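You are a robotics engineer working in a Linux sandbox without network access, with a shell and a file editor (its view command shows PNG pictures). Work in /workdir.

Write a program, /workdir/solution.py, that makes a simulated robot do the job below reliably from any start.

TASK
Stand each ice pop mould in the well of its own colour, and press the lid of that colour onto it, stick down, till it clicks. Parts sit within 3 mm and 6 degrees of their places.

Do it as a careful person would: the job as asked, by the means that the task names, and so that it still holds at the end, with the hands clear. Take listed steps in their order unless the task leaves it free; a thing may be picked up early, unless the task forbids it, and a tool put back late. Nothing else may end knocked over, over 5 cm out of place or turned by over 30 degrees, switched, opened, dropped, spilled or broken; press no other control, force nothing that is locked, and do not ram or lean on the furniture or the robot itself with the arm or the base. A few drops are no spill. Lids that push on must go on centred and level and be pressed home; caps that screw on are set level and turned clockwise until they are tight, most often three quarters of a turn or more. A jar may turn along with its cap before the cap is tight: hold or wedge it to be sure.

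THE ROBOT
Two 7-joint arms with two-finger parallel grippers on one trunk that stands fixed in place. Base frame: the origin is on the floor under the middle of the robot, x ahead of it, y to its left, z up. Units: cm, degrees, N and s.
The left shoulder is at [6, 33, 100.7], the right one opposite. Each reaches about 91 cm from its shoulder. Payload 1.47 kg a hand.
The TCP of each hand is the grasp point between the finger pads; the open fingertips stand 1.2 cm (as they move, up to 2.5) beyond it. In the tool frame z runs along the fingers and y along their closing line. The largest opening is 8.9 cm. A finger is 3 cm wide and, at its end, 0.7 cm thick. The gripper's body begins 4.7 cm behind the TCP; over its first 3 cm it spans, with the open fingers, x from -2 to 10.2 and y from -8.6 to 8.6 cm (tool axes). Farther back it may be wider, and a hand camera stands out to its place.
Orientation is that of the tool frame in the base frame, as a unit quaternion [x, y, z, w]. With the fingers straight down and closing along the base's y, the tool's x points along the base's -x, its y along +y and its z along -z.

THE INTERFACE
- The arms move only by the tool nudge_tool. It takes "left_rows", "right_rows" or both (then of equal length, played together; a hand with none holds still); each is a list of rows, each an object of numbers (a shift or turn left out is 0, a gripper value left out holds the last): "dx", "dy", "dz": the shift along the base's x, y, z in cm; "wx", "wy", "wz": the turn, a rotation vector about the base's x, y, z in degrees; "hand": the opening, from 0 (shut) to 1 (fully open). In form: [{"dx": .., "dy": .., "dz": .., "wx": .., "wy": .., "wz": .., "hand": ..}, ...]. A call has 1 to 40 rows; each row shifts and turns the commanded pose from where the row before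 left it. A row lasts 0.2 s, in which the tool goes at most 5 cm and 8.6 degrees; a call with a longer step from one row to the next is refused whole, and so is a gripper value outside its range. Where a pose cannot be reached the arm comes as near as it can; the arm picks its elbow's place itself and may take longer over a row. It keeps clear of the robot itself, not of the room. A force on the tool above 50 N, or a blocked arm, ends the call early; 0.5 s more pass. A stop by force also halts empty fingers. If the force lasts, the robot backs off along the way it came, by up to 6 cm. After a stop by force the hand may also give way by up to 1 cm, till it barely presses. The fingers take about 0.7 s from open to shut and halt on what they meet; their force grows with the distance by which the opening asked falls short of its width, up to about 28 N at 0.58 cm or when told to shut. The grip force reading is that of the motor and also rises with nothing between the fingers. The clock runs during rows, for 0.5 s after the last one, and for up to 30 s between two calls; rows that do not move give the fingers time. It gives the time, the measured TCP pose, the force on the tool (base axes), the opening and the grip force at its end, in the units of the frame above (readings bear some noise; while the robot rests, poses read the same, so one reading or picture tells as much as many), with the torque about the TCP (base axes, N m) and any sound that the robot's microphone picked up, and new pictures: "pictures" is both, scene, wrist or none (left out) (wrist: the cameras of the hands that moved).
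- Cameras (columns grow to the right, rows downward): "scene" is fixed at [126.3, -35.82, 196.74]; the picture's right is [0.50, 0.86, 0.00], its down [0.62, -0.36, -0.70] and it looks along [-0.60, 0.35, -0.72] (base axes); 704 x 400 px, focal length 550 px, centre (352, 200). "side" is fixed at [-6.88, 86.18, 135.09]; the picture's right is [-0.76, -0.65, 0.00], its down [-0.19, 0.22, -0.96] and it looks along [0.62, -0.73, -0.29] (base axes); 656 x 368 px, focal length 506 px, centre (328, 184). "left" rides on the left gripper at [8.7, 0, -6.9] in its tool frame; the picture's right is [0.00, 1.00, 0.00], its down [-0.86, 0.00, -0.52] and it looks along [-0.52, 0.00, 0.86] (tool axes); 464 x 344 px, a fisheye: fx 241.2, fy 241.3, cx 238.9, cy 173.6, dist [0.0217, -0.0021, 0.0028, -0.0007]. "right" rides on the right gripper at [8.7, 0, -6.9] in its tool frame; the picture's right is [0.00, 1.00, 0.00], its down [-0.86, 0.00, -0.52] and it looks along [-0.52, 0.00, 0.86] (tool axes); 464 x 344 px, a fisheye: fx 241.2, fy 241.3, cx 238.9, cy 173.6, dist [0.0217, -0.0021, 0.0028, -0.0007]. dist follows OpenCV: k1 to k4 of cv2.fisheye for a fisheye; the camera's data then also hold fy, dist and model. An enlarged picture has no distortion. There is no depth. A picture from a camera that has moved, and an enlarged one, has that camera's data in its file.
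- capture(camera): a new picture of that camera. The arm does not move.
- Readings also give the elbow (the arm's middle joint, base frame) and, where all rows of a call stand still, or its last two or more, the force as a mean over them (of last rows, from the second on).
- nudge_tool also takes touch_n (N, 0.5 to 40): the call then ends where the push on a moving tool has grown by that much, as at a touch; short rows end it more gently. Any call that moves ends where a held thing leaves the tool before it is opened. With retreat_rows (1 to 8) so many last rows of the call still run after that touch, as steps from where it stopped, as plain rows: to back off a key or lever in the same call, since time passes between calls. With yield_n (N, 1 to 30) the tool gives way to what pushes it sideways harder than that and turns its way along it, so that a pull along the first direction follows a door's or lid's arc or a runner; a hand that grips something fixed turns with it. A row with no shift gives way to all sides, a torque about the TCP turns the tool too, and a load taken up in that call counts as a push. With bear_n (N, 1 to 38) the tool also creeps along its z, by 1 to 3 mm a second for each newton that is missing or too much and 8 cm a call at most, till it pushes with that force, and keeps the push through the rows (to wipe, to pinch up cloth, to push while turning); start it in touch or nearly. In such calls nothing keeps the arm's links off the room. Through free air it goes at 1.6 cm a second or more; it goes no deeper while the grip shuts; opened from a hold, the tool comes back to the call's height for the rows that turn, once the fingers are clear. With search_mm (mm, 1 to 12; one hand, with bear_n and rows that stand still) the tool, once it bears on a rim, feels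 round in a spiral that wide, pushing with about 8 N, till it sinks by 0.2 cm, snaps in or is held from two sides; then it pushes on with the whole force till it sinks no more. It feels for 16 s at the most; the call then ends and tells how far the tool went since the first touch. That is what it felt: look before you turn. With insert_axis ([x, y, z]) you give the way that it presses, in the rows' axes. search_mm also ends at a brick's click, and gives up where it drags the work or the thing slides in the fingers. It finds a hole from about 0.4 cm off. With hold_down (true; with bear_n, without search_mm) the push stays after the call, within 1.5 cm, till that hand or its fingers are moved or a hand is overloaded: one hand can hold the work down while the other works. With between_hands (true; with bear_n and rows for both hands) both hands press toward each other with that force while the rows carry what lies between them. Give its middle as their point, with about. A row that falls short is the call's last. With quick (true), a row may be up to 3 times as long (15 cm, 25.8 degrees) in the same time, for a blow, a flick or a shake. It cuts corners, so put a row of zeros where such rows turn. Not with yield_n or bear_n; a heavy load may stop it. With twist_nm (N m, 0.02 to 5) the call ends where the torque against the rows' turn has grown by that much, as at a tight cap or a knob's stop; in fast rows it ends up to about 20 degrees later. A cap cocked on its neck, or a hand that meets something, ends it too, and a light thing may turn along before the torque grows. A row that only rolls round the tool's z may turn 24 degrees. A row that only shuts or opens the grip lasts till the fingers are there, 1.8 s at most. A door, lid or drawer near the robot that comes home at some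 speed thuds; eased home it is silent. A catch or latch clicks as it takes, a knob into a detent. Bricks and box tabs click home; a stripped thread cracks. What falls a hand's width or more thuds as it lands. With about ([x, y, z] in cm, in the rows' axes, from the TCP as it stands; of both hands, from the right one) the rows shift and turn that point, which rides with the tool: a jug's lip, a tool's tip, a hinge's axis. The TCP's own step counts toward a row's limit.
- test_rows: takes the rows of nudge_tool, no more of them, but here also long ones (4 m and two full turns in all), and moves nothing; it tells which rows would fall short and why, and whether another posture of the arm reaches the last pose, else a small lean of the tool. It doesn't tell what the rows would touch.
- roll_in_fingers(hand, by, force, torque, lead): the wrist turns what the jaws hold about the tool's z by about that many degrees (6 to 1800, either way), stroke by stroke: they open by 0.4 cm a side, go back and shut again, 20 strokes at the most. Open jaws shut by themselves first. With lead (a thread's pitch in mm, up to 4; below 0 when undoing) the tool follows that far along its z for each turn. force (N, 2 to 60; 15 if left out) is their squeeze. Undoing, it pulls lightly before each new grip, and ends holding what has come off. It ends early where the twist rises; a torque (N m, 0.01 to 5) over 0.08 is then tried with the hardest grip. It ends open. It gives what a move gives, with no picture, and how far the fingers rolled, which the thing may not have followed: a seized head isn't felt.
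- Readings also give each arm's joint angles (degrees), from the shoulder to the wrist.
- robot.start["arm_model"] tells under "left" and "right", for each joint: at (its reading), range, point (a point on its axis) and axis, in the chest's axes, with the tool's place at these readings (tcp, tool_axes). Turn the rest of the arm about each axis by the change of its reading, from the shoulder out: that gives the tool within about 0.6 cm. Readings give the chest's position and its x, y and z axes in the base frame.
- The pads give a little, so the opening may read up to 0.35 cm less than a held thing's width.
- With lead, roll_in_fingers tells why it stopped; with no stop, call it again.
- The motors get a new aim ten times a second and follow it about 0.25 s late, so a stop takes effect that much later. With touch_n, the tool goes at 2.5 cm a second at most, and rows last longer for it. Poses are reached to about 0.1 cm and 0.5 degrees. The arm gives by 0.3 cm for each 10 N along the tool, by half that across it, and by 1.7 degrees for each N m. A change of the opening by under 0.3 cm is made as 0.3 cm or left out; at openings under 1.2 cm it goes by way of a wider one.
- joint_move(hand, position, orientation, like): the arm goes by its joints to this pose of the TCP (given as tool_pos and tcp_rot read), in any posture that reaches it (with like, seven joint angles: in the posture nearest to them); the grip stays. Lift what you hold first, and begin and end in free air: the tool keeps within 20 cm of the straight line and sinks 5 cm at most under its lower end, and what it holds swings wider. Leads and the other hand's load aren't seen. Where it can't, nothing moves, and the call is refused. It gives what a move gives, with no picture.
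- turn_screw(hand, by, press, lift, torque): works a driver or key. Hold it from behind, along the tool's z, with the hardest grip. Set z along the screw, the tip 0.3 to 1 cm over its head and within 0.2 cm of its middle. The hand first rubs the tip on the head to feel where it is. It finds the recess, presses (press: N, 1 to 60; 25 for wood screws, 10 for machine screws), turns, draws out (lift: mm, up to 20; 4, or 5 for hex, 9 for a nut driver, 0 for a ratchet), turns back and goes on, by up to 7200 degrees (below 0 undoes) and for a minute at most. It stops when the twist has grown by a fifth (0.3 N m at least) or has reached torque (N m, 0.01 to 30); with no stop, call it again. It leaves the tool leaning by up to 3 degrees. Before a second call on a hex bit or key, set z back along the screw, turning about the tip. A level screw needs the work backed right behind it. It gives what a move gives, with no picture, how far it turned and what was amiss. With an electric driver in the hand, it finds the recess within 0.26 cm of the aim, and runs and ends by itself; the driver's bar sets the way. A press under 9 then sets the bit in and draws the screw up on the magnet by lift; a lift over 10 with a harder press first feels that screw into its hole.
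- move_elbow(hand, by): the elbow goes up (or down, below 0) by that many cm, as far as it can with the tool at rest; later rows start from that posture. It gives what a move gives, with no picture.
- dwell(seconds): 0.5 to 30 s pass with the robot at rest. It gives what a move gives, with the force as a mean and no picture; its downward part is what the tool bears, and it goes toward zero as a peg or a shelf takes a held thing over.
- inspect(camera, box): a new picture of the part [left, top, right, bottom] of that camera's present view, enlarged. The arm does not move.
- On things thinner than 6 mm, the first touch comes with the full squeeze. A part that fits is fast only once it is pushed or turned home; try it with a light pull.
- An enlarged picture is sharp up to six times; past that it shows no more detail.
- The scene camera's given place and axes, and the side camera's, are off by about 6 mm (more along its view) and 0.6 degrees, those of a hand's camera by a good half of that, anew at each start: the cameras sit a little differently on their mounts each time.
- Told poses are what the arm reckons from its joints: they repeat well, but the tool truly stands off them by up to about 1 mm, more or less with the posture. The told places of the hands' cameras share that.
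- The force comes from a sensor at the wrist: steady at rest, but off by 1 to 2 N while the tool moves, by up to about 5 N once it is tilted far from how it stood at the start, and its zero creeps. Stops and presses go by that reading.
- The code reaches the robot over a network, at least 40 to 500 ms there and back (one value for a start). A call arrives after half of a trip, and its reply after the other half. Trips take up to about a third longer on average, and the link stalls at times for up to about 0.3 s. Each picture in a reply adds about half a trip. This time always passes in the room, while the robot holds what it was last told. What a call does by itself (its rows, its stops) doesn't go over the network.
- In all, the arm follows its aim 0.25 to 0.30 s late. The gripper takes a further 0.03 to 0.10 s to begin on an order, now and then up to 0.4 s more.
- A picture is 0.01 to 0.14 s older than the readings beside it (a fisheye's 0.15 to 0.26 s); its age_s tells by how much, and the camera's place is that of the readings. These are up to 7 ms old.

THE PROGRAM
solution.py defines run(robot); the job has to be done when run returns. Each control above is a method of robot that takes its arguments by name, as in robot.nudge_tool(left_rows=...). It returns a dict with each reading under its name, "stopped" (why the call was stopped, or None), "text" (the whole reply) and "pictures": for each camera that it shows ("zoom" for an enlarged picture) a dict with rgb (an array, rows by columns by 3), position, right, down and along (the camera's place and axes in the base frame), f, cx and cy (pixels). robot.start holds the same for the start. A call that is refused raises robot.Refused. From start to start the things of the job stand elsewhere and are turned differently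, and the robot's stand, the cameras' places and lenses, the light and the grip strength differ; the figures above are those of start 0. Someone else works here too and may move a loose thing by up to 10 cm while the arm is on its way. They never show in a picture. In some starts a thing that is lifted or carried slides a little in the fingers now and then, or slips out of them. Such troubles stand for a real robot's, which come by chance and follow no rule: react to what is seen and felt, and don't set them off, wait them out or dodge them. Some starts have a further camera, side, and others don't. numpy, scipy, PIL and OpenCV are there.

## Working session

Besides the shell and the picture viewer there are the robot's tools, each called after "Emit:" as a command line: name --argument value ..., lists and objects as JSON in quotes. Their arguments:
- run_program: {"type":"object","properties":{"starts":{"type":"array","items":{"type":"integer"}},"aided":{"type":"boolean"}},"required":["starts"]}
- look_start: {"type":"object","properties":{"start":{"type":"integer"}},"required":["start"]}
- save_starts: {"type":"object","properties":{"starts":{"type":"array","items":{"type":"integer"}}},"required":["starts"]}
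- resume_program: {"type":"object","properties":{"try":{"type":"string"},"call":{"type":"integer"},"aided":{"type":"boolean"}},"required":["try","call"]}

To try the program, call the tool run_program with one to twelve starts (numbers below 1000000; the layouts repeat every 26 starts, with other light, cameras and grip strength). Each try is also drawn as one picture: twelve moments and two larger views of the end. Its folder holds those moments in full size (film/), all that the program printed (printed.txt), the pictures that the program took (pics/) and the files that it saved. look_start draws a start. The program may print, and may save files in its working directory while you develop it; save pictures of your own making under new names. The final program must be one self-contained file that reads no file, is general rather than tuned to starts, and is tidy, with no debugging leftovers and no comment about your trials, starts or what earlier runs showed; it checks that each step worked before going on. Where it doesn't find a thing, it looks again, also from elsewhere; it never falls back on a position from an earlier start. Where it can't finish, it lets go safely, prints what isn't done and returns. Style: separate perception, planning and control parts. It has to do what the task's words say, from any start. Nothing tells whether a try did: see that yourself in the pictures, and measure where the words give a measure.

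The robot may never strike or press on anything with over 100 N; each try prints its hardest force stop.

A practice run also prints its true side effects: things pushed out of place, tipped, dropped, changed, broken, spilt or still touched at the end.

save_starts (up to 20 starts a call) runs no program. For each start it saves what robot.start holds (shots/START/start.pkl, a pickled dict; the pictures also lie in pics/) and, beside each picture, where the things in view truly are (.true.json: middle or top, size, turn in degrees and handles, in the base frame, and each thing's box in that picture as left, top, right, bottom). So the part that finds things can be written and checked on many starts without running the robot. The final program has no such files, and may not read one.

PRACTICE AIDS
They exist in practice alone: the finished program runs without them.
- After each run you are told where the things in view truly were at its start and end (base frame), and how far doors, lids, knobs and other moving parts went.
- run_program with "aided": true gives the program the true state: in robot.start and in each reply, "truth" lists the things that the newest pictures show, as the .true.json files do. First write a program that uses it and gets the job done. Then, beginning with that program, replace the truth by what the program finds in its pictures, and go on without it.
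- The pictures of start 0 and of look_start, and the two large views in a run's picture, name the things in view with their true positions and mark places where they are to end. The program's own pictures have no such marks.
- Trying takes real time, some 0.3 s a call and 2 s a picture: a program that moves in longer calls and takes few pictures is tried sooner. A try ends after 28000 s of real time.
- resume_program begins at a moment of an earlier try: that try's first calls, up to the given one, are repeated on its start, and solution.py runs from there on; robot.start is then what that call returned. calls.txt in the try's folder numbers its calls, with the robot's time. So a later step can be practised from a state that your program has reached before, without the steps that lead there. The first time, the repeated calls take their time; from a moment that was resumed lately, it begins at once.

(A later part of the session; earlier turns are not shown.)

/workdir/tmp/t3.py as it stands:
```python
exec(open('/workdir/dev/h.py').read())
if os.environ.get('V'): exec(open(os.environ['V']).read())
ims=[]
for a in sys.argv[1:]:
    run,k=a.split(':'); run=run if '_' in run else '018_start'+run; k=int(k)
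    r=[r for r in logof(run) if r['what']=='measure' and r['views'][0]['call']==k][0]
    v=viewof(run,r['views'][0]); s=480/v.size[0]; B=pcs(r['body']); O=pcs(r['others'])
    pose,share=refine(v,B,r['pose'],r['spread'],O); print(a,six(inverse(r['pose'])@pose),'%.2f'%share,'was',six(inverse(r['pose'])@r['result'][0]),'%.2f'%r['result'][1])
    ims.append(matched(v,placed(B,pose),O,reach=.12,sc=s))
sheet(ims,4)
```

Emit:
run_program --starts '[26,27,28,29,30,31,32,33,34,35,36,37]'

```text
start 26: the program ran to its end; ended at 311 s after 117 calls; force stops 0; side effects: pops mould yellow on the floor; picture: runs/019_start26/film.png
truly, at the start (base frame, cm): 
truly, at the end (base frame, cm): 
0 testing ['green', 'yellow']
88 Setback: TEST drop of ('mould', 'green').
140 Setback: TEST drop of ('mould', 'yellow').
311 Not done: pink mould, blue mould, green mould, yellow mould, red mould, pink lid, blue lid, green lid, yellow lid, red lid

start 27: the program ran to its end; ended at 870 s after 363 calls; force stops 0; side effects: none; picture: runs/019_start27/film.png
truly, at the start (base frame, cm): 
truly, at the end (base frame, cm): 
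0 testing ['green', 'yellow']
93 Setback: TEST drop of ('mould', 'green').
155 Setback: the green mould isn't seen in the fingers as it should be.
200 Setback: the green mould isn't seen in the fingers as it should be.
256 Setback: the green mould isn't seen in the fingers as it should be.
317 Setback: the green mould isn't seen in the fingers as it should be.
383 Setback: the green mould isn't seen where it was.
531 Setback: TEST drop of ('mould', 'yellow').
635 Setback: TEST drop of ('lid', 'green').
749 Setback: TEST drop of ('lid', 'yellow').
870 Not done: pink mould, blue mould, red mould, pink lid, blue lid, yellow lid, red lid

start 28: the program ran to its end; ended at 1739 s after 730 calls; force stops 0; side effects: none; picture: runs/019_start28/film.png
truly, at the start (base frame, cm): 
truly, at the end (base frame, cm): ice pop stand middle [63.8, 4.1, 92.1], turned 31.0 degrees; ice pop mould middle [56.2, -0.5, 95.2], turned 31.0 degrees; ice pop mould middle [56.2, 23.4, 94.2], turned 164.0 degrees; ice pop mould middle [63.8, 4.1, 95.2], turned -149.0 degrees; ice pop mould middle [55.9, 29.6, 94.2], turned -121.0 degrees; ice pop mould middle [73.1, 40.3, 94.2], turned -63.0 degrees; ice pop lid middle [56.6, -15.4, 92.1], turned 160.0 degrees; ice pop lid middle [54.8, -9.5, 94.9], turned -71.0 degrees; ice pop lid middle [63.8, 4.1, 98.1], turned -149.0 degrees; ice pop lid middle [62.6, -19.7, 94.9], turned -94.0 degrees; ice pop lid middle [53.9, -18.1, 94.9], turned -130.0 degrees
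0 testing ['red', 'green']
91 Setback: TEST drop of ('mould', 'green').
149 Setback: the green mould isn't seen in the fingers as it should be.
221 Setback: the green mould isn't seen in the fingers as it should be.
283 Setback: the green mould isn't seen in the fingers as it should be.
349 Setback: the green mould isn't seen in the fingers as it should be.
442 Setback: the fingers shut to 4.5 cm on the green mould.
587 Setback: TEST drop of ('mould', 'red').
667 Setback: TEST drop of ('lid', 'green').
709 Setback: the fingers met something on their way to the green lid.
755 Setback: the fingers met something on their way to the green lid.
838 Setback: the fingers met something on their way to the green lid.
918 Setback: the fingers met something on their way to the green lid.
998 Setback: the fingers met something on their way to the green lid.
1078 Setback: the fingers met something on their way to the green lid.
1159 Setback: the fingers met something on their way to the green lid.
1239 Setback: the fingers met something on their way to the green lid.
1321 Setback: the fingers met something on their way to the green lid.
1399 Setback: the fingers met something on their way to the green lid.
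1479 Setback: the fingers met something on their way to the green lid.
1622 Setback: TEST drop of ('lid', 'red').
1738 Not done: pink mould, blue mould, yellow mould, pink lid, blue lid, yellow lid, red lid

start 29: the program ran to its end; ended at 456 s after 210 calls; force stops 0; side effects: none; picture: runs/019_start29/film.png
truly, at the start (base frame, cm): 
truly, at the end (base frame, cm): 
0 testing ['pink', 'blue']
52 Setback: the left camera's views of the rack don't agree.
116 Setback: TEST drop of ('mould', 'pink').
171 Setback: TEST drop of ('mould', 'blue').
288 Setback: TEST drop of ('lid', 'blue').
456 Not done: pink mould, green mould, yellow mould, red mould, pink lid, green lid, yellow lid, red lid

start 30: the program ran to its end; ended at 1039 s after 438 calls; force stops 0; side effects: none; picture: runs/019_start30/film.png
truly, at the start (base frame, cm): 
truly, at the end (base frame, cm): 
0 testing ['pink', 'green']
81 Setback: TEST drop of ('mould', 'pink').
144 Setback: the pink mould isn't seen in the fingers as it should be.
178 Setback: the pink mould isn't seen in the fingers as it should be.
235 Setback: the pink mould isn't seen in the fingers as it should be.
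292 Setback: the pink mould isn't seen in the fingers as it should be.
361 Setback: the pink mould isn't seen where it was.
444 Setback: the pink mould slipped out of the left hand.
533 Setback: the pink mould isn't seen in the fingers as it should be.
587 Setback: the pink mould isn't seen in the fingers as it should be.
646 Setback: the pink mould isn't seen in the fingers as it should be.
706 Setback: the pink mould isn't seen in the fingers as it should be.
802 Setback: the pink mould isn't seen in the fingers as it should be.
895 Setback: TEST drop of ('mould', 'green').
1039 Not done: pink mould, blue mould, green mould, yellow mould, red mould, pink lid, blue lid, green lid, yellow lid, red lid

start 31: the program ran to its end; ended at 1208 s after 433 calls; force stops 0; side effects: pops lid blue on the floor; picture: runs/019_start31/film.png
truly, at the start (base frame, cm): 
truly, at the end (base frame, cm): 
0 testing ['blue', 'red']
104 Setback: TEST drop of ('mould', 'blue').
198 Setback: TEST drop of ('mould', 'red').
251 Setback: the red mould isn't seen where it was.
295 Setback: the red mould isn't seen where it was.
399 Setback: the red mould isn't seen in the fingers as it should be.
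456 Setback: the red mould isn't seen in the fingers as it should be.
516 Setback: the red mould isn't seen in the fingers as it should be.
585 Setback: the red mould isn't seen in the fingers as it should be.
677 Setback: the red mould isn't seen in the fingers as it should be.
731 Setback: the red mould isn't seen in the fingers as it should be.
806 Setback: the red mould isn't seen in the fingers as it should be.
879 Setback: the red mould isn't seen in the fingers as it should be.
954 Setback: the red mould isn't seen where it was.
1048 Setback: TEST drop of ('lid', 'blue').
1208 Not done: pink mould, green mould, yellow mould, red mould, pink lid, blue lid, green lid, yellow lid, red lid

start 32: the program ran to its end; ended at 484 s after 215 calls; force stops 0; side effects: none; picture: runs/019_start32/film.png
truly, at the start (base frame, cm): 
truly, at the end (base frame, cm): ice pop stand middle [52.8, 3.4, 92.1], turned 117.0 degrees; ice pop mould middle [65.0, 24.5, 94.2], turned 130.0 degrees; ice pop mould middle [47.1, 24.4, 94.2], turned -48.0 degrees; ice pop mould middle [67.2, 15.0, 94.2], turned -9.0 degrees; ice pop mould middle [63.3, -0.6, 91.7], turned 174.0 degrees; ice pop mould middle [48.8, 11.3, 95.2], turned 117.0 degrees; ice pop lid middle [64.0, -18.3, 94.9], turned -92.0 degrees; ice pop lid middle [56.0, -22.5, 94.9], turned -123.0 degrees; ice pop lid middle [66.1, -27.2, 94.9], turned -57.0 degrees; ice pop lid middle [54.2, -31.1, 94.9], turned -107.0 degrees; ice pop lid middle [48.8, 11.3, 98.1], turned 117.0 degrees
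0 testing ['pink', 'blue']
86 Setback: TEST drop of ('mould', 'pink').
177 Setback: TEST drop of ('mould', 'blue').
240 Setback: TEST drop of ('lid', 'pink').
284 Setback: the pink lid isn't seen where it was.
483 Not done: blue mould, green mould, yellow mould, red mould, blue lid, green lid, yellow lid, red lid

start 33: the program ran to its end; ended at 407 s after 171 calls; force stops 0; side effects: none; picture: runs/019_start33/film.png
truly, at the start (base frame, cm): 
truly, at the end (base frame, cm): 
0 testing ['red', 'green']
86 Setback: the right hand stopped 1.3 cm and 13 degrees short.
176 Setback: TEST drop of ('mould', 'red').
236 Setback: TEST drop of ('lid', 'green').
407 Not done: pink mould, blue mould, yellow mould, red mould, pink lid, blue lid, yellow lid, red lid

start 34: the program ran to its end; ended at 1442 s after 565 calls; force stops 0; side effects: none; picture: runs/019_start34/film.png
truly, at the start (base frame, cm): 
truly, at the end (base frame, cm): 
0 testing ['yellow', 'red']
87 Setback: TEST drop of ('mould', 'yellow').
176 Setback: the yellow mould isn't seen where it was.
268 Setback: the yellow mould isn't seen where it was.
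344 Setback: the yellow mould isn't seen where it was.
423 Setback: the yellow mould isn't seen where it was.
500 Setback: the yellow mould isn't seen where it was.
576 Setback: the yellow mould isn't seen where it was.
656 Setback: the yellow mould isn't seen where it was.
736 Setback: the yellow mould isn't seen where it was.
812 Setback: the yellow mould isn't seen where it was.
889 Setback: the yellow mould isn't seen where it was.
968 Setback: the yellow mould isn't seen where it was.
1048 Setback: the yellow mould isn't seen where it was.
1142 Setback: TEST drop of ('mould', 'red').
1285 Setback: TEST drop of ('lid', 'red').
1442 Not done: pink mould, blue mould, green mould, yellow mould, pink lid, blue lid, green lid, yellow lid

start 35: the program ran to its end; ended at 308 s after 117 calls; force stops 0; side effects: none; picture: runs/019_start35/film.png
truly, at the start (base frame, cm): 
truly, at the end (base frame, cm): 
0 testing ['green', 'pink']
88 Setback: TEST drop of ('mould', 'pink').
142 Setback: TEST drop of ('mould', 'green').
307 Not done: pink mould, blue mould, green mould, yellow mould, red mould, pink lid, blue lid, green lid, yellow lid, red lid

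start 36: the program ran to its end; ended at 406 s after 161 calls; force stops 0; side effects: pops lid blue on the floor; picture: runs/019_start36/film.png
truly, at the start (base frame, cm): 
truly, at the end (base frame, cm): 
0 testing ['green', 'blue']
89 Setback: TEST drop of ('mould', 'blue').
172 Setback: TEST drop of ('mould', 'green').
235 Setback: TEST drop of ('lid', 'blue').
405 Not done: pink mould, green mould, yellow mould, red mould, pink lid, blue lid, green lid, yellow lid, red lid

start 37: the program ran to its end; ended at 606 s after 256 calls; force stops 0; side effects: pops mould red on the floor; picture: runs/019_start37/film.png
truly, at the start (base frame, cm): 
truly, at the end (base frame, cm): 
0 testing ['pink', 'yellow']
97 Setback: TEST drop of ('mould', 'pink').
236 Setback: the left hand stopped 0.4 cm and 5 degrees short.
312 Setback: TEST drop of ('lid', 'pink').
471 Setback: TEST drop of ('lid', 'yellow').
606 Not done: blue mould, green mould, red mould, blue lid, green lid, red lid
```

```bash
cd /workdir; cat > dev/lg.sh <<'EOF'
#!/bin/bash
# lg.sh run from to : log between sim times, without the lines of standing parts
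awk -v a=${2:-0} -v b=${3:-99999} '$1>=a && $1<=b' /workdir/runs/$1/log.txt | grep -v "axis \[ *-\?0\. *-\?0\. *1\. *\]" | sed 's/  */ /g; s/\[ /[/g' | cut -c1-${4:-190}
EOF
chmod +x dev/lg.sh; dev/lg.sh 019_start27 85 540
```

```text
 87.3 c38 feel left 0.00 off [0. -0.07 -0.06 -0.01 -0.11 0.23]
 88.8 c39 grip 2.73 of 2.76 [-0.2 0.1 0.4]
 93.9 c42 Setback: TEST drop of ('mould', 'green').
 113.9 c54 parts: missing [] seated [] cpu 11.4
 113.9 c54 ('mould', 'green') [40.25 22.23 91.2 ] axis [0.83 -0.56 0.03] yaw 56
 113.9 c54 PLAN ('mould', 'green') Fetch 2.20 left 4.25 [42.85 20.46 92.86] [0.83 -0.56 0.03] [0.03 -0.02 -1. ] [42.85 20.46 104.86] [18. -19. 0. 123. 1. 74. -16.] cpu 1.5
 133.8 c58 measure_loose ('mould', 'green') p23 [0.22 -0.1 -0.33 22.88 30.89 -0.82] 0.67 n11 cpu 0.5
 133.8 c58 PLAN ('mould', 'green') Fetch 1.56 left 4.25 [44.15 19.58 93.28] [0.78 -0.55 -0.28] [-0.22 0.18 -0.96] [44.15 19.58 107.89] [22. -1. 0. 98. -5. 99. -13.] cpu 2.0
 139.0 c61 measure_loose ('mould', 'green') p25 [-0.1 0.01 -0.16 -1.65 2.57 2.35] 0.69 n11 cpu 0.5
 145.7 c63 feel left 0.00 off [0.01 0.02 0. 0.15 -0.03 0.21]
 147.5 c64 grip 4.45 of 4.25 [-0.2 0.1 0.4]
 149.5 c65 PLAN ('mould', 'green') Handover 0.41 2.76 [-0. 0. -1.] [51.87 -2.09 115.19] [-0. -0.71 -0.71] [24. 3. 0. 96. 45. 67. -80.] cpu 0.5
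 155.6 c68 measure_load ('mould', 'green') p26 [-1.83 0.22 0.2 -0.93 40.24 3.24] 0.34 n9 cpu 0.6
 155.6 c70 measure_load ('mould', 'green') p28 [0.25 0.17 -0.12 0.26 5.33 2.47] 0.33 n8 cpu 0.5
 155.6 c70 Setback: the green mould isn't seen in the fingers as it should be.
 161.2 c71 via 1
 176.6 c82 parts: missing [] seated [] cpu 14.9
 176.6 c82 PLAN ('mould', 'green') Handover 0.55 2.76 [-0. 0. -1.] [53.22 -2.9 114.01] [0.14 -0.31 -0.94] [33. 10. 0. 82. 11. 71. -34.] cpu 0.5
 200.1 c85 measure_load ('mould', 'green') p34 [-1.77 0.18 0.32 -0.18 41.62 3.92] 0.31 n9 cpu 0.6
 200.1 c87 measure_load ('mould', 'green') p36 [0.01 -0.01 0.41 1.01 -3.69 0.58] 0.22 n8 cpu 0.4
 200.1 c87 Setback: the green mould isn't seen in the fingers as it should be.
 229.9 c104 parts: missing [] seated [] cpu 19.0
 229.9 c104 PLAN ('mould', 'green') Handover 0.49 2.76 [-0. 0. -1.] [51.87 -3.2 114.01] [-0. -0.34 -0.94] [32. 13. 0. 76. 17. 80. -60.] cpu 0.5
 256.4 c107 measure_load ('mould', 'green') p45 [-1.59 0.25 0.39 1.16 41.35 2.62] 0.39 n9 cpu 0.5
 256.4 c109 measure_load ('mould', 'green') p47 [0.02 0.03 0.25 0.49 -1.67 -0.8 ] 0.23 n8 cpu 0.4
 256.4 c109 Setback: the green mould isn't seen in the fingers as it should be.
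 287.7 c126 parts: missing [] seated [] cpu 22.3
 287.7 c126 PLAN ('mould', 'green') Handover 0.56 2.76 [-0. 0. -1.] [52.75 -1.89 115.19] [0.3 -0.64 -0.71] [30. -5. 0. 110. 37. 43. -55.] cpu 0.4
 317.4 c129 measure_load ('mould', 'green') p56 [-1.91 -0.03 0.73 1.53 24.72 -3.24] 0.17 n9 cpu 0.5
 317.4 c131 measure_load ('mould', 'green') p58 [-0.54 -0.04 0.25 -0.17 -6.6 -0.14] 0.31 n9 cpu 0.5
 317.4 c131 Setback: the green mould isn't seen in the fingers as it should be.
 345.6 c148 parts: missing [] seated [] cpu 22.4
 380.5 c152 feel left 2.56 off [0.05 -0.05 2.56 0.22 0.1 0.04]
 383.5 c154 PLAN ('mould', 'green') Fetch 1.48 left 4.25 [51.77 1.59 95.28] [0.93 -0. 0.37] [0.37 0. -0.93] [51.77 1.59 105.23] [39. 2. 0. 107. -17. 55. 47.] cpu 1.8
 383.5 c156 measure_loose ('mould', 'green') p68 [0.33 0.13 -0.05 -7.67 -10.48 2.92] 0.34 n12 cpu 0.7
 383.5 c156 Setback: the green mould isn't seen where it was.
 431.4 c181 parts: missing [] seated [] cpu 29.0
 431.4 c181 ('mould', 'green') [56.86 1.49 91.2 ] axis [-1. 0.02 0.03] yaw -91
 431.4 c181 PLAN ('mould', 'green') Fetch 1.82 left 4.25 [53.72 1.56 92.86] [1. -0.02 -0.03] [-0.03 0. -1. ] [53.72 1.56 104.86] [33. 21. 0. 76. 1. 85. 32.] cpu 3.1
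 467.4 c185 measure_loose ('mould', 'green') p81 [-0.34 -0.07 -0.23 -0.29 -7.28 0.22] 0.68 n11 cpu 0.5
 473.5 c187 feel left 0.00 off [-0.05 0.02 -0.03 -0.38 -0.1 0.01]
 475.4 c188 grip 4.37 of 4.25 [-0.7 0.1 0.2]
 477.3 c189 PLAN ('mould', 'green') Handover 0.38 2.76 [-0. 0. -1.] [51.87 -2.25 114.86] [-0. -0.42 -0.91] [29. 10. 0. 81. 22. 77. 116.] cpu 0.5
 482.7 c192 measure_load ('mould', 'green') p82 [0.79 -0.02 -0.14 -0.23 -5.53 -0.3 ] 0.84 n1 cpu 0.1
 482.7 c192 load [0.79 -0.02 -0.14 -0.23 -5.53 -0.3 ]
 488.4 c194 feel left 0.00 off [-0.08 0.05 -0.1 0.11 0.09 0.04]
 489.8 c195 grip 2.77 of 2.76 [1. 0.3 0.3]
 495.9 c198 PLAN ('mould', 'green') Visit 0.10 [46.4 -11.79 99.36] [0.94 0.35 -0. ] [0. -0. -1.] [46.4 -11.79 110.33] [28. -4. 0. 99. -0. 85. 7.] cpu 0.3
 498.4 c201 measure_load ('mould', 'green') p84 [-0.04 0. -0.05 -1.18 -0.32 -0.15] 0.77 n1 cpu 0.0
 498.4 c201 load [-0.04 0. -0.05 -1.18 -0.32 -0.15]
 498.4 c202 measure_rack ('well', 'pink') p85 [-0.05 -0.12 -0. 0. 0. 0.3 ] 0.60 n5 cpu 0.5
 502.3 c204 has_slid ('mould', 'green') p86 [0.03 -0. -0.03 0.02 -0.03 0.22] 0.68 n7 cpu 0.2
 506.6 c205 feel left 0.44 off [0.03 0.05 0.44 0. -0.26 0.15]
 510.5 c208 measure_seated ('mould', 'green') p87 [-0.08 -0.01 -0.01 0.08 0.33 0.03] 0.98 n1 cpu 0.0
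 510.5 c208 PLAN ('mould', 'yellow') Fetch 0.87 left 4.56 [53.8 20.88 98.33] [0.16 -0.95 0.26] [0.04 -0.26 -0.97] [53.8 20.88 110.33] [8. -1. 0. 98. 15. 79. -75.] cpu 1.8
 518.3 c212 measure_loose ('mould', 'yellow') p89 [-0.01 0.08 0.02 -0.03 0.03 0.17] 0.96 n1 cpu 0.0
 524.8 c214 feel left 0.00 off [-0.06 0.05 -0.04 0.42 0.19 -0.29]
 526.8 c215 grip 4.56 of 4.56 [-0.8 0.1 0.3]
 531.7 c218 Setback: TEST drop of ('mould', 'yellow').
```

```bash
cd /workdir; dev/lg.sh 019_start28 85 160;  dev/lg.sh 019_start30 80 150; dev/lg.sh 019_start31 195 400
```

```text
 86.0 c38 feel left 0.00 off [0.01 -0.02 -0.01 -0.13 0.06 0.18]
 87.1 c39 grip 2.75 of 2.76 [-0.4 -0.2 -1.3]
 91.5 c42 Setback: TEST drop of ('mould', 'green').
 107.6 c54 parts: missing [] seated [] cpu 16.7
 107.6 c54 ('mould', 'green') [66.98 41.79 91.1 ] axis [-0.46 -0.89 0.03] yaw -28
 107.6 c54 PLAN ('mould', 'green') Fetch 3.09 left 4.25 [65.53 39.01 93.12] [0.44 0.84 0.31] [0.14 0.27 -0.95] [65.53 39.01 105.12] [0. 17. 0. 86. -17. 70. 67.] cpu 1.8
 133.5 c58 measure_loose ('mould', 'green') p23 [-0.15 -0.31 -0.21 2.87 -6.72 3.43] 0.55 n12 cpu 0.6
 140.0 c60 feel left 0.00 off [0.02 0.08 0.06 -0.13 0.22 0.49]
 141.7 c61 grip 4.51 of 4.25 [-0.7 0.1 -0.2]
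 143.4 c62 PLAN ('mould', 'green') Handover 1.60 4.56 [-0. -0.26 -0.97] [55.42 -2.33 113.35] [0.75 0.03 -0.66] [45. 1. 0. 104. -48. 48. 143.] cpu 0.4
 149.1 c65 measure_load ('mould', 'green') p24 [1.53 -0.09 0.47 2.77 -3.73 -2.83] 0.35 n8 cpu 0.5
 149.1 c67 measure_load ('mould', 'green') p26 [-1.95 -0.07 0.01 2.17 1.23 -0.2 ] 0.32 n8 cpu 0.5
 149.1 c67 Setback: the green mould isn't seen in the fingers as it should be.
 81.6 c43 Setback: TEST drop of ('mould', 'pink').
 97.4 c55 parts: missing [] seated [] cpu 17.8
 97.4 c55 ('mould', 'pink') [39.18 31.77 91.15] axis [0.96 -0.28 0.03] yaw 74
 97.4 c55 PLAN ('mould', 'pink') Fetch 2.60 left 4.25 [42.19 30.89 93.18] [0.89 -0.26 0.37] [0.36 -0.11 -0.93] [42.19 30.89 105.18] [0. -40. 0. 145. 7. 54. -19.] cpu 1.1
 122.0 c59 measure_loose ('mould', 'pink') p23 [0.28 -0.13 -0.03 -3.21 16.44 1.19] 0.58 n11 cpu 0.5
 122.0 c59 PLAN ('mould', 'pink') Fetch 1.74 left 4.25 [42.99 30.85 93.36] [0.97 -0.23 0.12] [0.09 -0.15 -0.98] [42.99 30.85 106.56] [-2. -25. 0. 127. 9. 74. -18.] cpu 1.0
 125.4 c62 measure_loose ('mould', 'pink') p25 [0.02 -0.03 0.03 10.9 29.65 -0.94] 0.78 n1 cpu 0.0
 125.4 c62 PLAN ('mould', 'pink') Fetch 1.88 left 4.25 [44.2 30.39 93.41] [0.88 -0.21 -0.41] [-0.42 0.03 -0.91] [44.2 30.39 108.13] [4. 3. 0. 93. -0. 109. -9.] cpu 1.4
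 129.0 c65 measure_loose ('mould', 'pink') p27 [0.15 0. -0.03 -3.44 -2.54 4.15] 0.70 n11 cpu 0.5
 135.3 c67 feel left 0.00 off [-0.02 0.01 0.06 -0.05 0.25 -0. ]
 137.0 c68 grip 4.36 of 4.25 [0.9 -0.4 -0.4]
 138.9 c69 PLAN ('mould', 'pink') Handover 0.46 2.76 [-0. 0. -1.] [58. -2.09 115.14] [-0. -0.71 -0.71] [21. 15. 0. 81. 44. 71. -80.] cpu 0.5
 144.5 c72 measure_load ('mould', 'pink') p28 [-2.65 0.21 0.88 -1.27 40.48 2.43] 0.33 n9 cpu 0.5
 144.5 c74 measure_load ('mould', 'pink') p30 [0.82 0.05 0.38 3.51 -0.32 0.09] 0.19 n9 cpu 0.4
 144.5 c74 Setback: the pink mould isn't seen in the fingers as it should be.
 198.7 c82 Setback: TEST drop of ('mould', 'red').
 224.5 c95 parts: missing [] seated [('mould', 'blue')] cpu 15.6
 224.5 c95 ('mould', 'red') [77.48 21.09 92. ] axis [-0.8 -0.6 0.03] yaw 37
 224.5 c95 PLAN ('mould', 'red') Fetch 5.57 left 2.42 [74.94 19.21 93.23] [-0.76 -0.57 -0.31] [0.25 0.18 -0.95] [69.06 20.38 105.23] [16. 25. 0. 75. -15. 70. -123.] cpu 1.5
 251.3 c99 measure_loose ('mould', 'red') p37 [-0.44 -0.39 0.19 -0.39 -8.92 1.72] 0.37 n12 cpu 0.4
 251.3 c99 Setback: the red mould isn't seen where it was.
 272.3 c110 parts: missing [] seated [('mould', 'blue')] cpu 11.9
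 272.3 c110 ('mould', 'red') [77.49 21.13 92. ] axis [-0.79 -0.61 0.03] yaw 38
 272.3 c110 PLAN ('mould', 'red') Fetch 5.73 left 2.42 [74.99 19.2 93.23] [-0.75 -0.58 -0.31] [0.24 0.19 -0.95] [64.2 21.36 105.23] [17. 14. 0. 90. -16. 67. -121.] cpu 1.6
 295.1 c114 measure_loose ('mould', 'red') p44 [-0.57 -0.26 0.23 1.19 -5.29 -0.25] 0.40 n12 cpu 0.6
 295.1 c114 Setback: the red mould isn't seen where it was.
 342.2 c139 parts: missing [] seated [('mould', 'blue')] cpu 24.5
 342.2 c139 ('mould', 'red') [77.14 21.08 92. ] axis [-0.77 -0.63 0.03] yaw 39
 342.2 c139 PLAN ('mould', 'red') Fetch 5.56 left 2.42 [74.69 19.08 93.23] [0.74 0.6 0.31] [0.24 0.2 -0.95] [63.91 21.26 105.23] [17. 14. 0. 90. -16. 67. 61.] cpu 1.7
 376.5 c143 measure_loose ('mould', 'red') p57 [-0.04 -0.03 0.2 5.52 -11.37 1.25] 0.51 n12 cpu 0.4
 376.5 c143 PLAN ('mould', 'red') Fetch 4.89 left 2.42 [74.42 18.97 93.66] [0.64 0.58 0.5 ] [0.41 0.29 -0.86] [74.42 18.97 106.29] [19. 31. 0. 67. -27. 65. 68.] cpu 1.5
 381.4 c146 measure_loose ('mould', 'red') p59 [-0.09 -0.18 -0.36 -8.11 5.29 -3.96] 0.54 n12 cpu 0.6
 389.1 c148 feel left 0.00 off [-0.05 -0.02 -0.08 -0.36 0.21 0.01]
 390.7 c149 grip 2.74 of 2.42 [-0.7 -0.4 0.9]
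 393.1 c150 PLAN ('mould', 'red') Handover 1.57 2.76 [-0.26 0. -0.97] [55.56 -2.57 112.79] [0.75 0.03 -0.66] [45. 2. 0. 105. -48. 47. 144.] cpu 0.7
 399.6 c153 measure_load ('mould', 'red') p60 [3.54 -0.13 -0.4 -0.08 3.8 -1.24] 0.38 n9 cpu 0.6
 399.6 c155 measure_load ('mould', 'red') p62 [-0.74 0.1 -0.8 2.87 -8.22 -2.81] 0.19 n9 cpu 0.5
 399.6 c155 Setback: the red mould isn't seen in the fingers as it should be.
```

```bash
cd /workdir; python tmp/t3.py 019_start27:23 019_start27:25 019_start27:26 019_start27:81 019_start28:23 019_start28:24 019_start30:23 019_start30:27 019_start30:28 019_start31:37 019_start31:59 019_start31:60 > /dev/null
```

```text
(no output)
```

View /workdir/tmp/m.png

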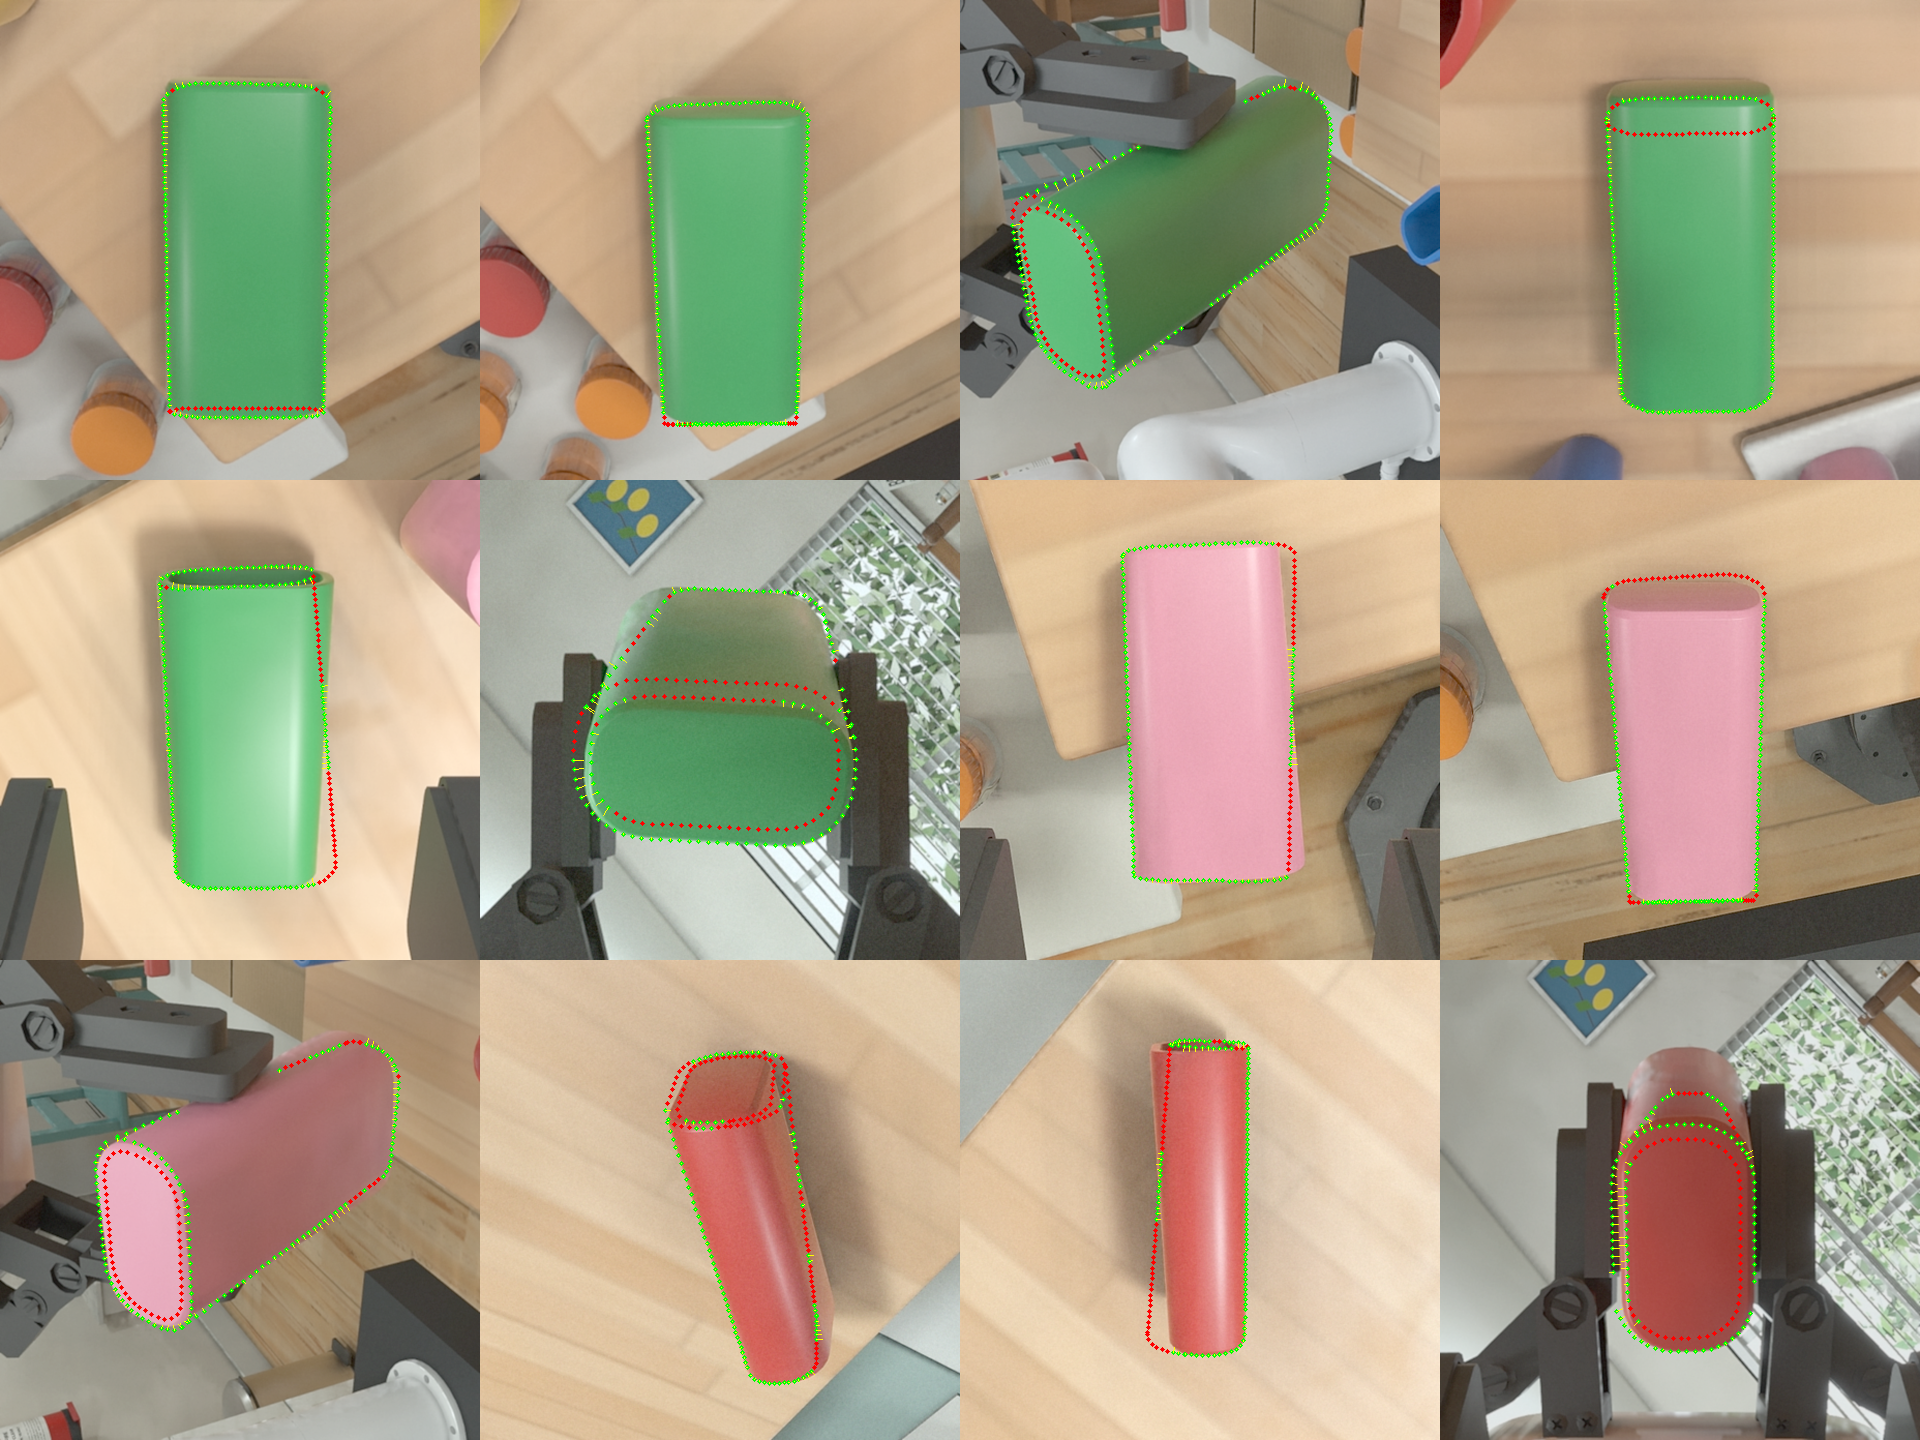

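```bash
cd /workdir; echo 28; dev/lg.sh 019_start28 660 760; echo 26; dev/lg.sh 019_start26 88 320; echo 35; dev/lg.sh 019_start35 88 320; echo 32; dev/lg.sh 019_start32 177 300; echo 34;  dev/lg.sh 019_start34 87 180
```

```text
28
 661.3 c281 feel left 0.00 off [-0.03 -0.03 -0.13 0.06 -0.07 -0.02]
 662.5 c282 grip 0.44 of 0.44 [-0.1 -0.1 0. ]
 667.0 c285 Setback: TEST drop of ('lid', 'green').
 687.8 c298 parts: missing [] seated [('mould', 'green'), ('mould', 'red')] cpu 9.8
 687.8 c298 ('lid', 'green') [74.58 -6.44 91.07] axis [0.93 0.3 0.21] yaw 108
 687.8 c298 PLAN ('lid', 'green') Fetch 5.66 right 1.38 [81.82 -4.08 94.14] [0.81 0.26 0.53] [0.5 0.16 -0.85] [76.21 -6.22 106.14] [21. 33. 0. 68. -2. 47. 4.] cpu 0.7
 702.5 c301 measure_loose ('lid', 'green') p119 [-0.14 0.02 -0.19 0.29 0.18 -0.64] 0.75 n1 cpu 0.1
 709.0 c304 feel left 1.92 off [0.02 -0. 1.92 -0.23 0.24 0.15]
 709.0 c304 Setback: the fingers met something on their way to the green lid.
 731.2 c317 parts: missing [] seated [('mould', 'green'), ('mould', 'red')] cpu 11.6
 731.2 c317 ('lid', 'green') [74.43 -6.36 90.89] axis [0.93 0.29 0.21] yaw 107
 731.2 c317 PLAN ('lid', 'green') Fetch 6.01 right 1.38 [81.7 -4.11 93.94] [0.81 0.25 0.53] [0.5 0.16 -0.85] [71.42 -8.03 106.13] [21. 21. 0. 86. -3. 40. 6.] cpu 0.8
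 748.5 c320 measure_loose ('lid', 'green') p126 [0.03 -0. 0.05 -1.36 -0.31 -0.25] 0.80 n1 cpu 0.1
 755.2 c323 feel left 1.91 off [0.05 0.06 1.91 0.14 -0.3 0.08]
 755.2 c323 Setback: the fingers met something on their way to the green lid.
26
 88.9 c42 Setback: TEST drop of ('mould', 'green').
 106.5 c54 parts: missing [] seated [] cpu 12.2
 106.5 c54 ('mould', 'green') [62.24 10.63 91.1 ] axis [-0.87 0.5 0.03] yaw -120
 106.5 c54 PLAN ('mould', 'yellow') Fetch 0.63 left 2.76 [51.26 34.35 98.23] [0.29 -0.96 -0. ] [-0. 0. -1.] [51.26 34.35 110.23] [-2. -5. 0. 100. -0. 85. -75.] cpu 3.4
 128.5 c58 measure_loose ('mould', 'yellow') p23 [0.05 -0.1 -0.01 0.13 0.14 3.2 ] 0.98 n1 cpu 0.1
 133.9 c60 feel left 0.00 off [0.01 0. -0.03 -0.09 0.11 0.03]
 135.7 c61 grip 2.71 of 2.76 [0.1 -0.1 -0.5]
 140.1 c64 ! nudge_tool ['heard: thud, thud'] None
 140.1 c64 Setback: TEST drop of ('mould', 'yellow').
 157.8 c76 parts: missing [('mould', 'yellow')] seated [] cpu 15.3
 157.8 c76 ('mould', 'green') [62.24 10.63 91.1 ] axis [-0.87 0.5 0.03] yaw -120
 200.2 c90 parts: missing [('mould', 'yellow')] seated [] cpu 27.4
 200.2 c90 ('mould', 'green') [62.24 10.63 91.1 ] axis [-0.87 0.5 0.03] yaw -120
 200.2 c90 PLAN [('mould', 'green')] NoneType None cpu 4.6
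 277.3 c116 parts: missing [('mould', 'yellow')] seated [] cpu 27.4
 277.3 c116 ('mould', 'green') [62.24 10.63 91.1 ] axis [-0.87 0.5 0.03] yaw -120
 277.3 c116 PLAN [('mould', 'green')] NoneType None cpu 5.0
 311.0 c117 Not done: pink mould, blue mould, green mould, yellow mould, red mould, pink lid, blue lid, green lid, yellow lid, red lid
 311.0 c117 cpu 121.029111918
35
 88.1 c42 Setback: TEST drop of ('mould', 'pink').
 103.9 c54 parts: missing [] seated [] cpu 18.6
 103.9 c54 ('mould', 'pink') [77.72 24.79 91.06] axis [-0.79 0.62 0.03] yaw -128
 103.9 c54 PLAN ('mould', 'green') Fetch 0.64 left 2.76 [58.33 33.73 98.19] [0.78 0.42 0.47] [0.41 0.22 -0.88] [58.33 33.73 110.19] [4. -9. 0. 114. -19. 53. 41.] cpu 3.9
 132.5 c58 measure_loose ('mould', 'green') p23 [0.02 0.05 0.02 -0.04 0.06 -0.97] 0.89 n1 cpu 0.1
 137.5 c60 feel left 0.00 off [0.01 0.04 -0.03 -0.05 0.02 0.42]
 138.8 c61 grip 2.77 of 2.76 [-0.1 0.4 0.2]
 141.8 c63 ! nudge_tool ['heard: thud'] None
 142.8 c64 Setback: TEST drop of ('mould', 'green').
 160.0 c76 parts: missing [('mould', 'green')] seated [] cpu 16.1
 160.0 c76 ('mould', 'pink') [77.72 24.79 91.06] axis [-0.79 0.62 0.03] yaw -128
 201.1 c90 parts: missing [('mould', 'green')] seated [] cpu 25.3
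 201.1 c90 ('mould', 'pink') [77.72 24.79 91.06] axis [-0.79 0.62 0.03] yaw -128
 201.1 c90 PLAN [('mould', 'pink')] NoneType None cpu 3.3
 273.7 c116 parts: missing [('mould', 'green')] seated [] cpu 29.8
 273.7 c116 ('mould', 'pink') [77.72 24.79 91.06] axis [-0.79 0.62 0.03] yaw -128
 273.7 c116 PLAN [('mould', 'pink')] NoneType None cpu 3.3
 307.8 c117 Not done: pink mould, blue mould, green mould, yellow mould, red mould, pink lid, blue lid, green lid, yellow lid, red lid
 307.8 c117 cpu 124.994500748
32
 177.5 c92 Setback: TEST drop of ('mould', 'blue').
 196.1 c104 parts: missing [] seated [('mould', 'pink')] cpu 14.9
 196.1 c104 ('mould', 'blue') [64.48 3.6 91.03] axis [-0.23 -0.97 0.03] yaw -13
 196.1 c104 PLAN ('mould', 'blue') Fetch 2.66 right 4.25 [63.75 0.56 93.05] [0.22 0.93 0.31] [0.07 0.3 -0.95] [63.75 0.56 105.05] [26. 31. 0. 66. 15. 73. -54.] cpu 3.3
 219.2 c107 measure_loose ('mould', 'blue') p38 [-0.05 -0.23 0.24 1.78 27.33 -0.28] 0.86 n1 cpu 0.0
 219.2 c107 PLAN [('mould', 'blue')] NoneType None cpu 4.9
 219.2 c107 PLAN ('lid', 'pink') Fetch 0.85 right 0.44 [49.09 -42.91 98.59] [0.85 -0.53 -0. ] [-0. 0. -1.] [49.09 -42.91 110.56] [-13. -7. 0. 102. -0. 85. 19.] cpu 1.7
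 229.6 c110 measure_loose ('lid', 'pink') p40 [0.04 0.1 -0.05 0.08 -0.01 2.09] 0.75 n1 cpu 0.1
 235.3 c112 feel left 0.00 off [-0.03 -0.15 0.02 0.03 -0.02 0.12]
 236.4 c113 grip 0.44 of 0.44 [0.3 0.4 0.3]
 240.4 c116 Setback: TEST drop of ('lid', 'pink').
 258.1 c129 parts: missing [] seated [('mould', 'pink')] cpu 14.2
 258.1 c129 ('mould', 'blue') [64.22 3.38 90.9 ] axis [-0.2 -0.97 0.11] yaw -15
 258.1 c129 PLAN [('mould', 'blue')] NoneType None cpu 5.3
 258.1 c129 PLAN ('lid', 'pink') Fetch 0.88 right 0.44 [49.46 -56.32 98.56] [0.78 -0.63 -0. ] [-0. 0. -1.] [49.46 -56.32 110.56] [-28. 4. 0. 90. -0. 86. 11.] cpu 2.1
 284.2 c132 measure_loose ('lid', 'pink') p47 [0.62 0.3 0.04 0.16 -0.21 -35.68] 0.11 n9 cpu 0.8
 284.2 c132 Setback: the pink lid isn't seen where it was.
34
 87.3 c42 Setback: TEST drop of ('mould', 'yellow').
 103.1 c54 parts: missing [('mould', 'yellow')] seated [] cpu 17.5
 143.6 c68 parts: missing [] seated [] cpu 29.2
 143.6 c68 PLAN ('mould', 'yellow') Fetch 0.32 right 2.76 [60.32 -18.23 98.25] [0.96 -0.05 0.26] [0.26 -0.01 -0.97] [60.32 -18.23 110.25] [17. 5. 0. 93. -5. 68. 21.] cpu 2.5
 176.8 c71 measure_loose ('mould', 'yellow') p29 [1.2 -0.2 -0.05 -0. -0.03 6.61] 0.44 n9 cpu 0.4
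 176.8 c71 Setback: the yellow mould isn't seen where it was.
```

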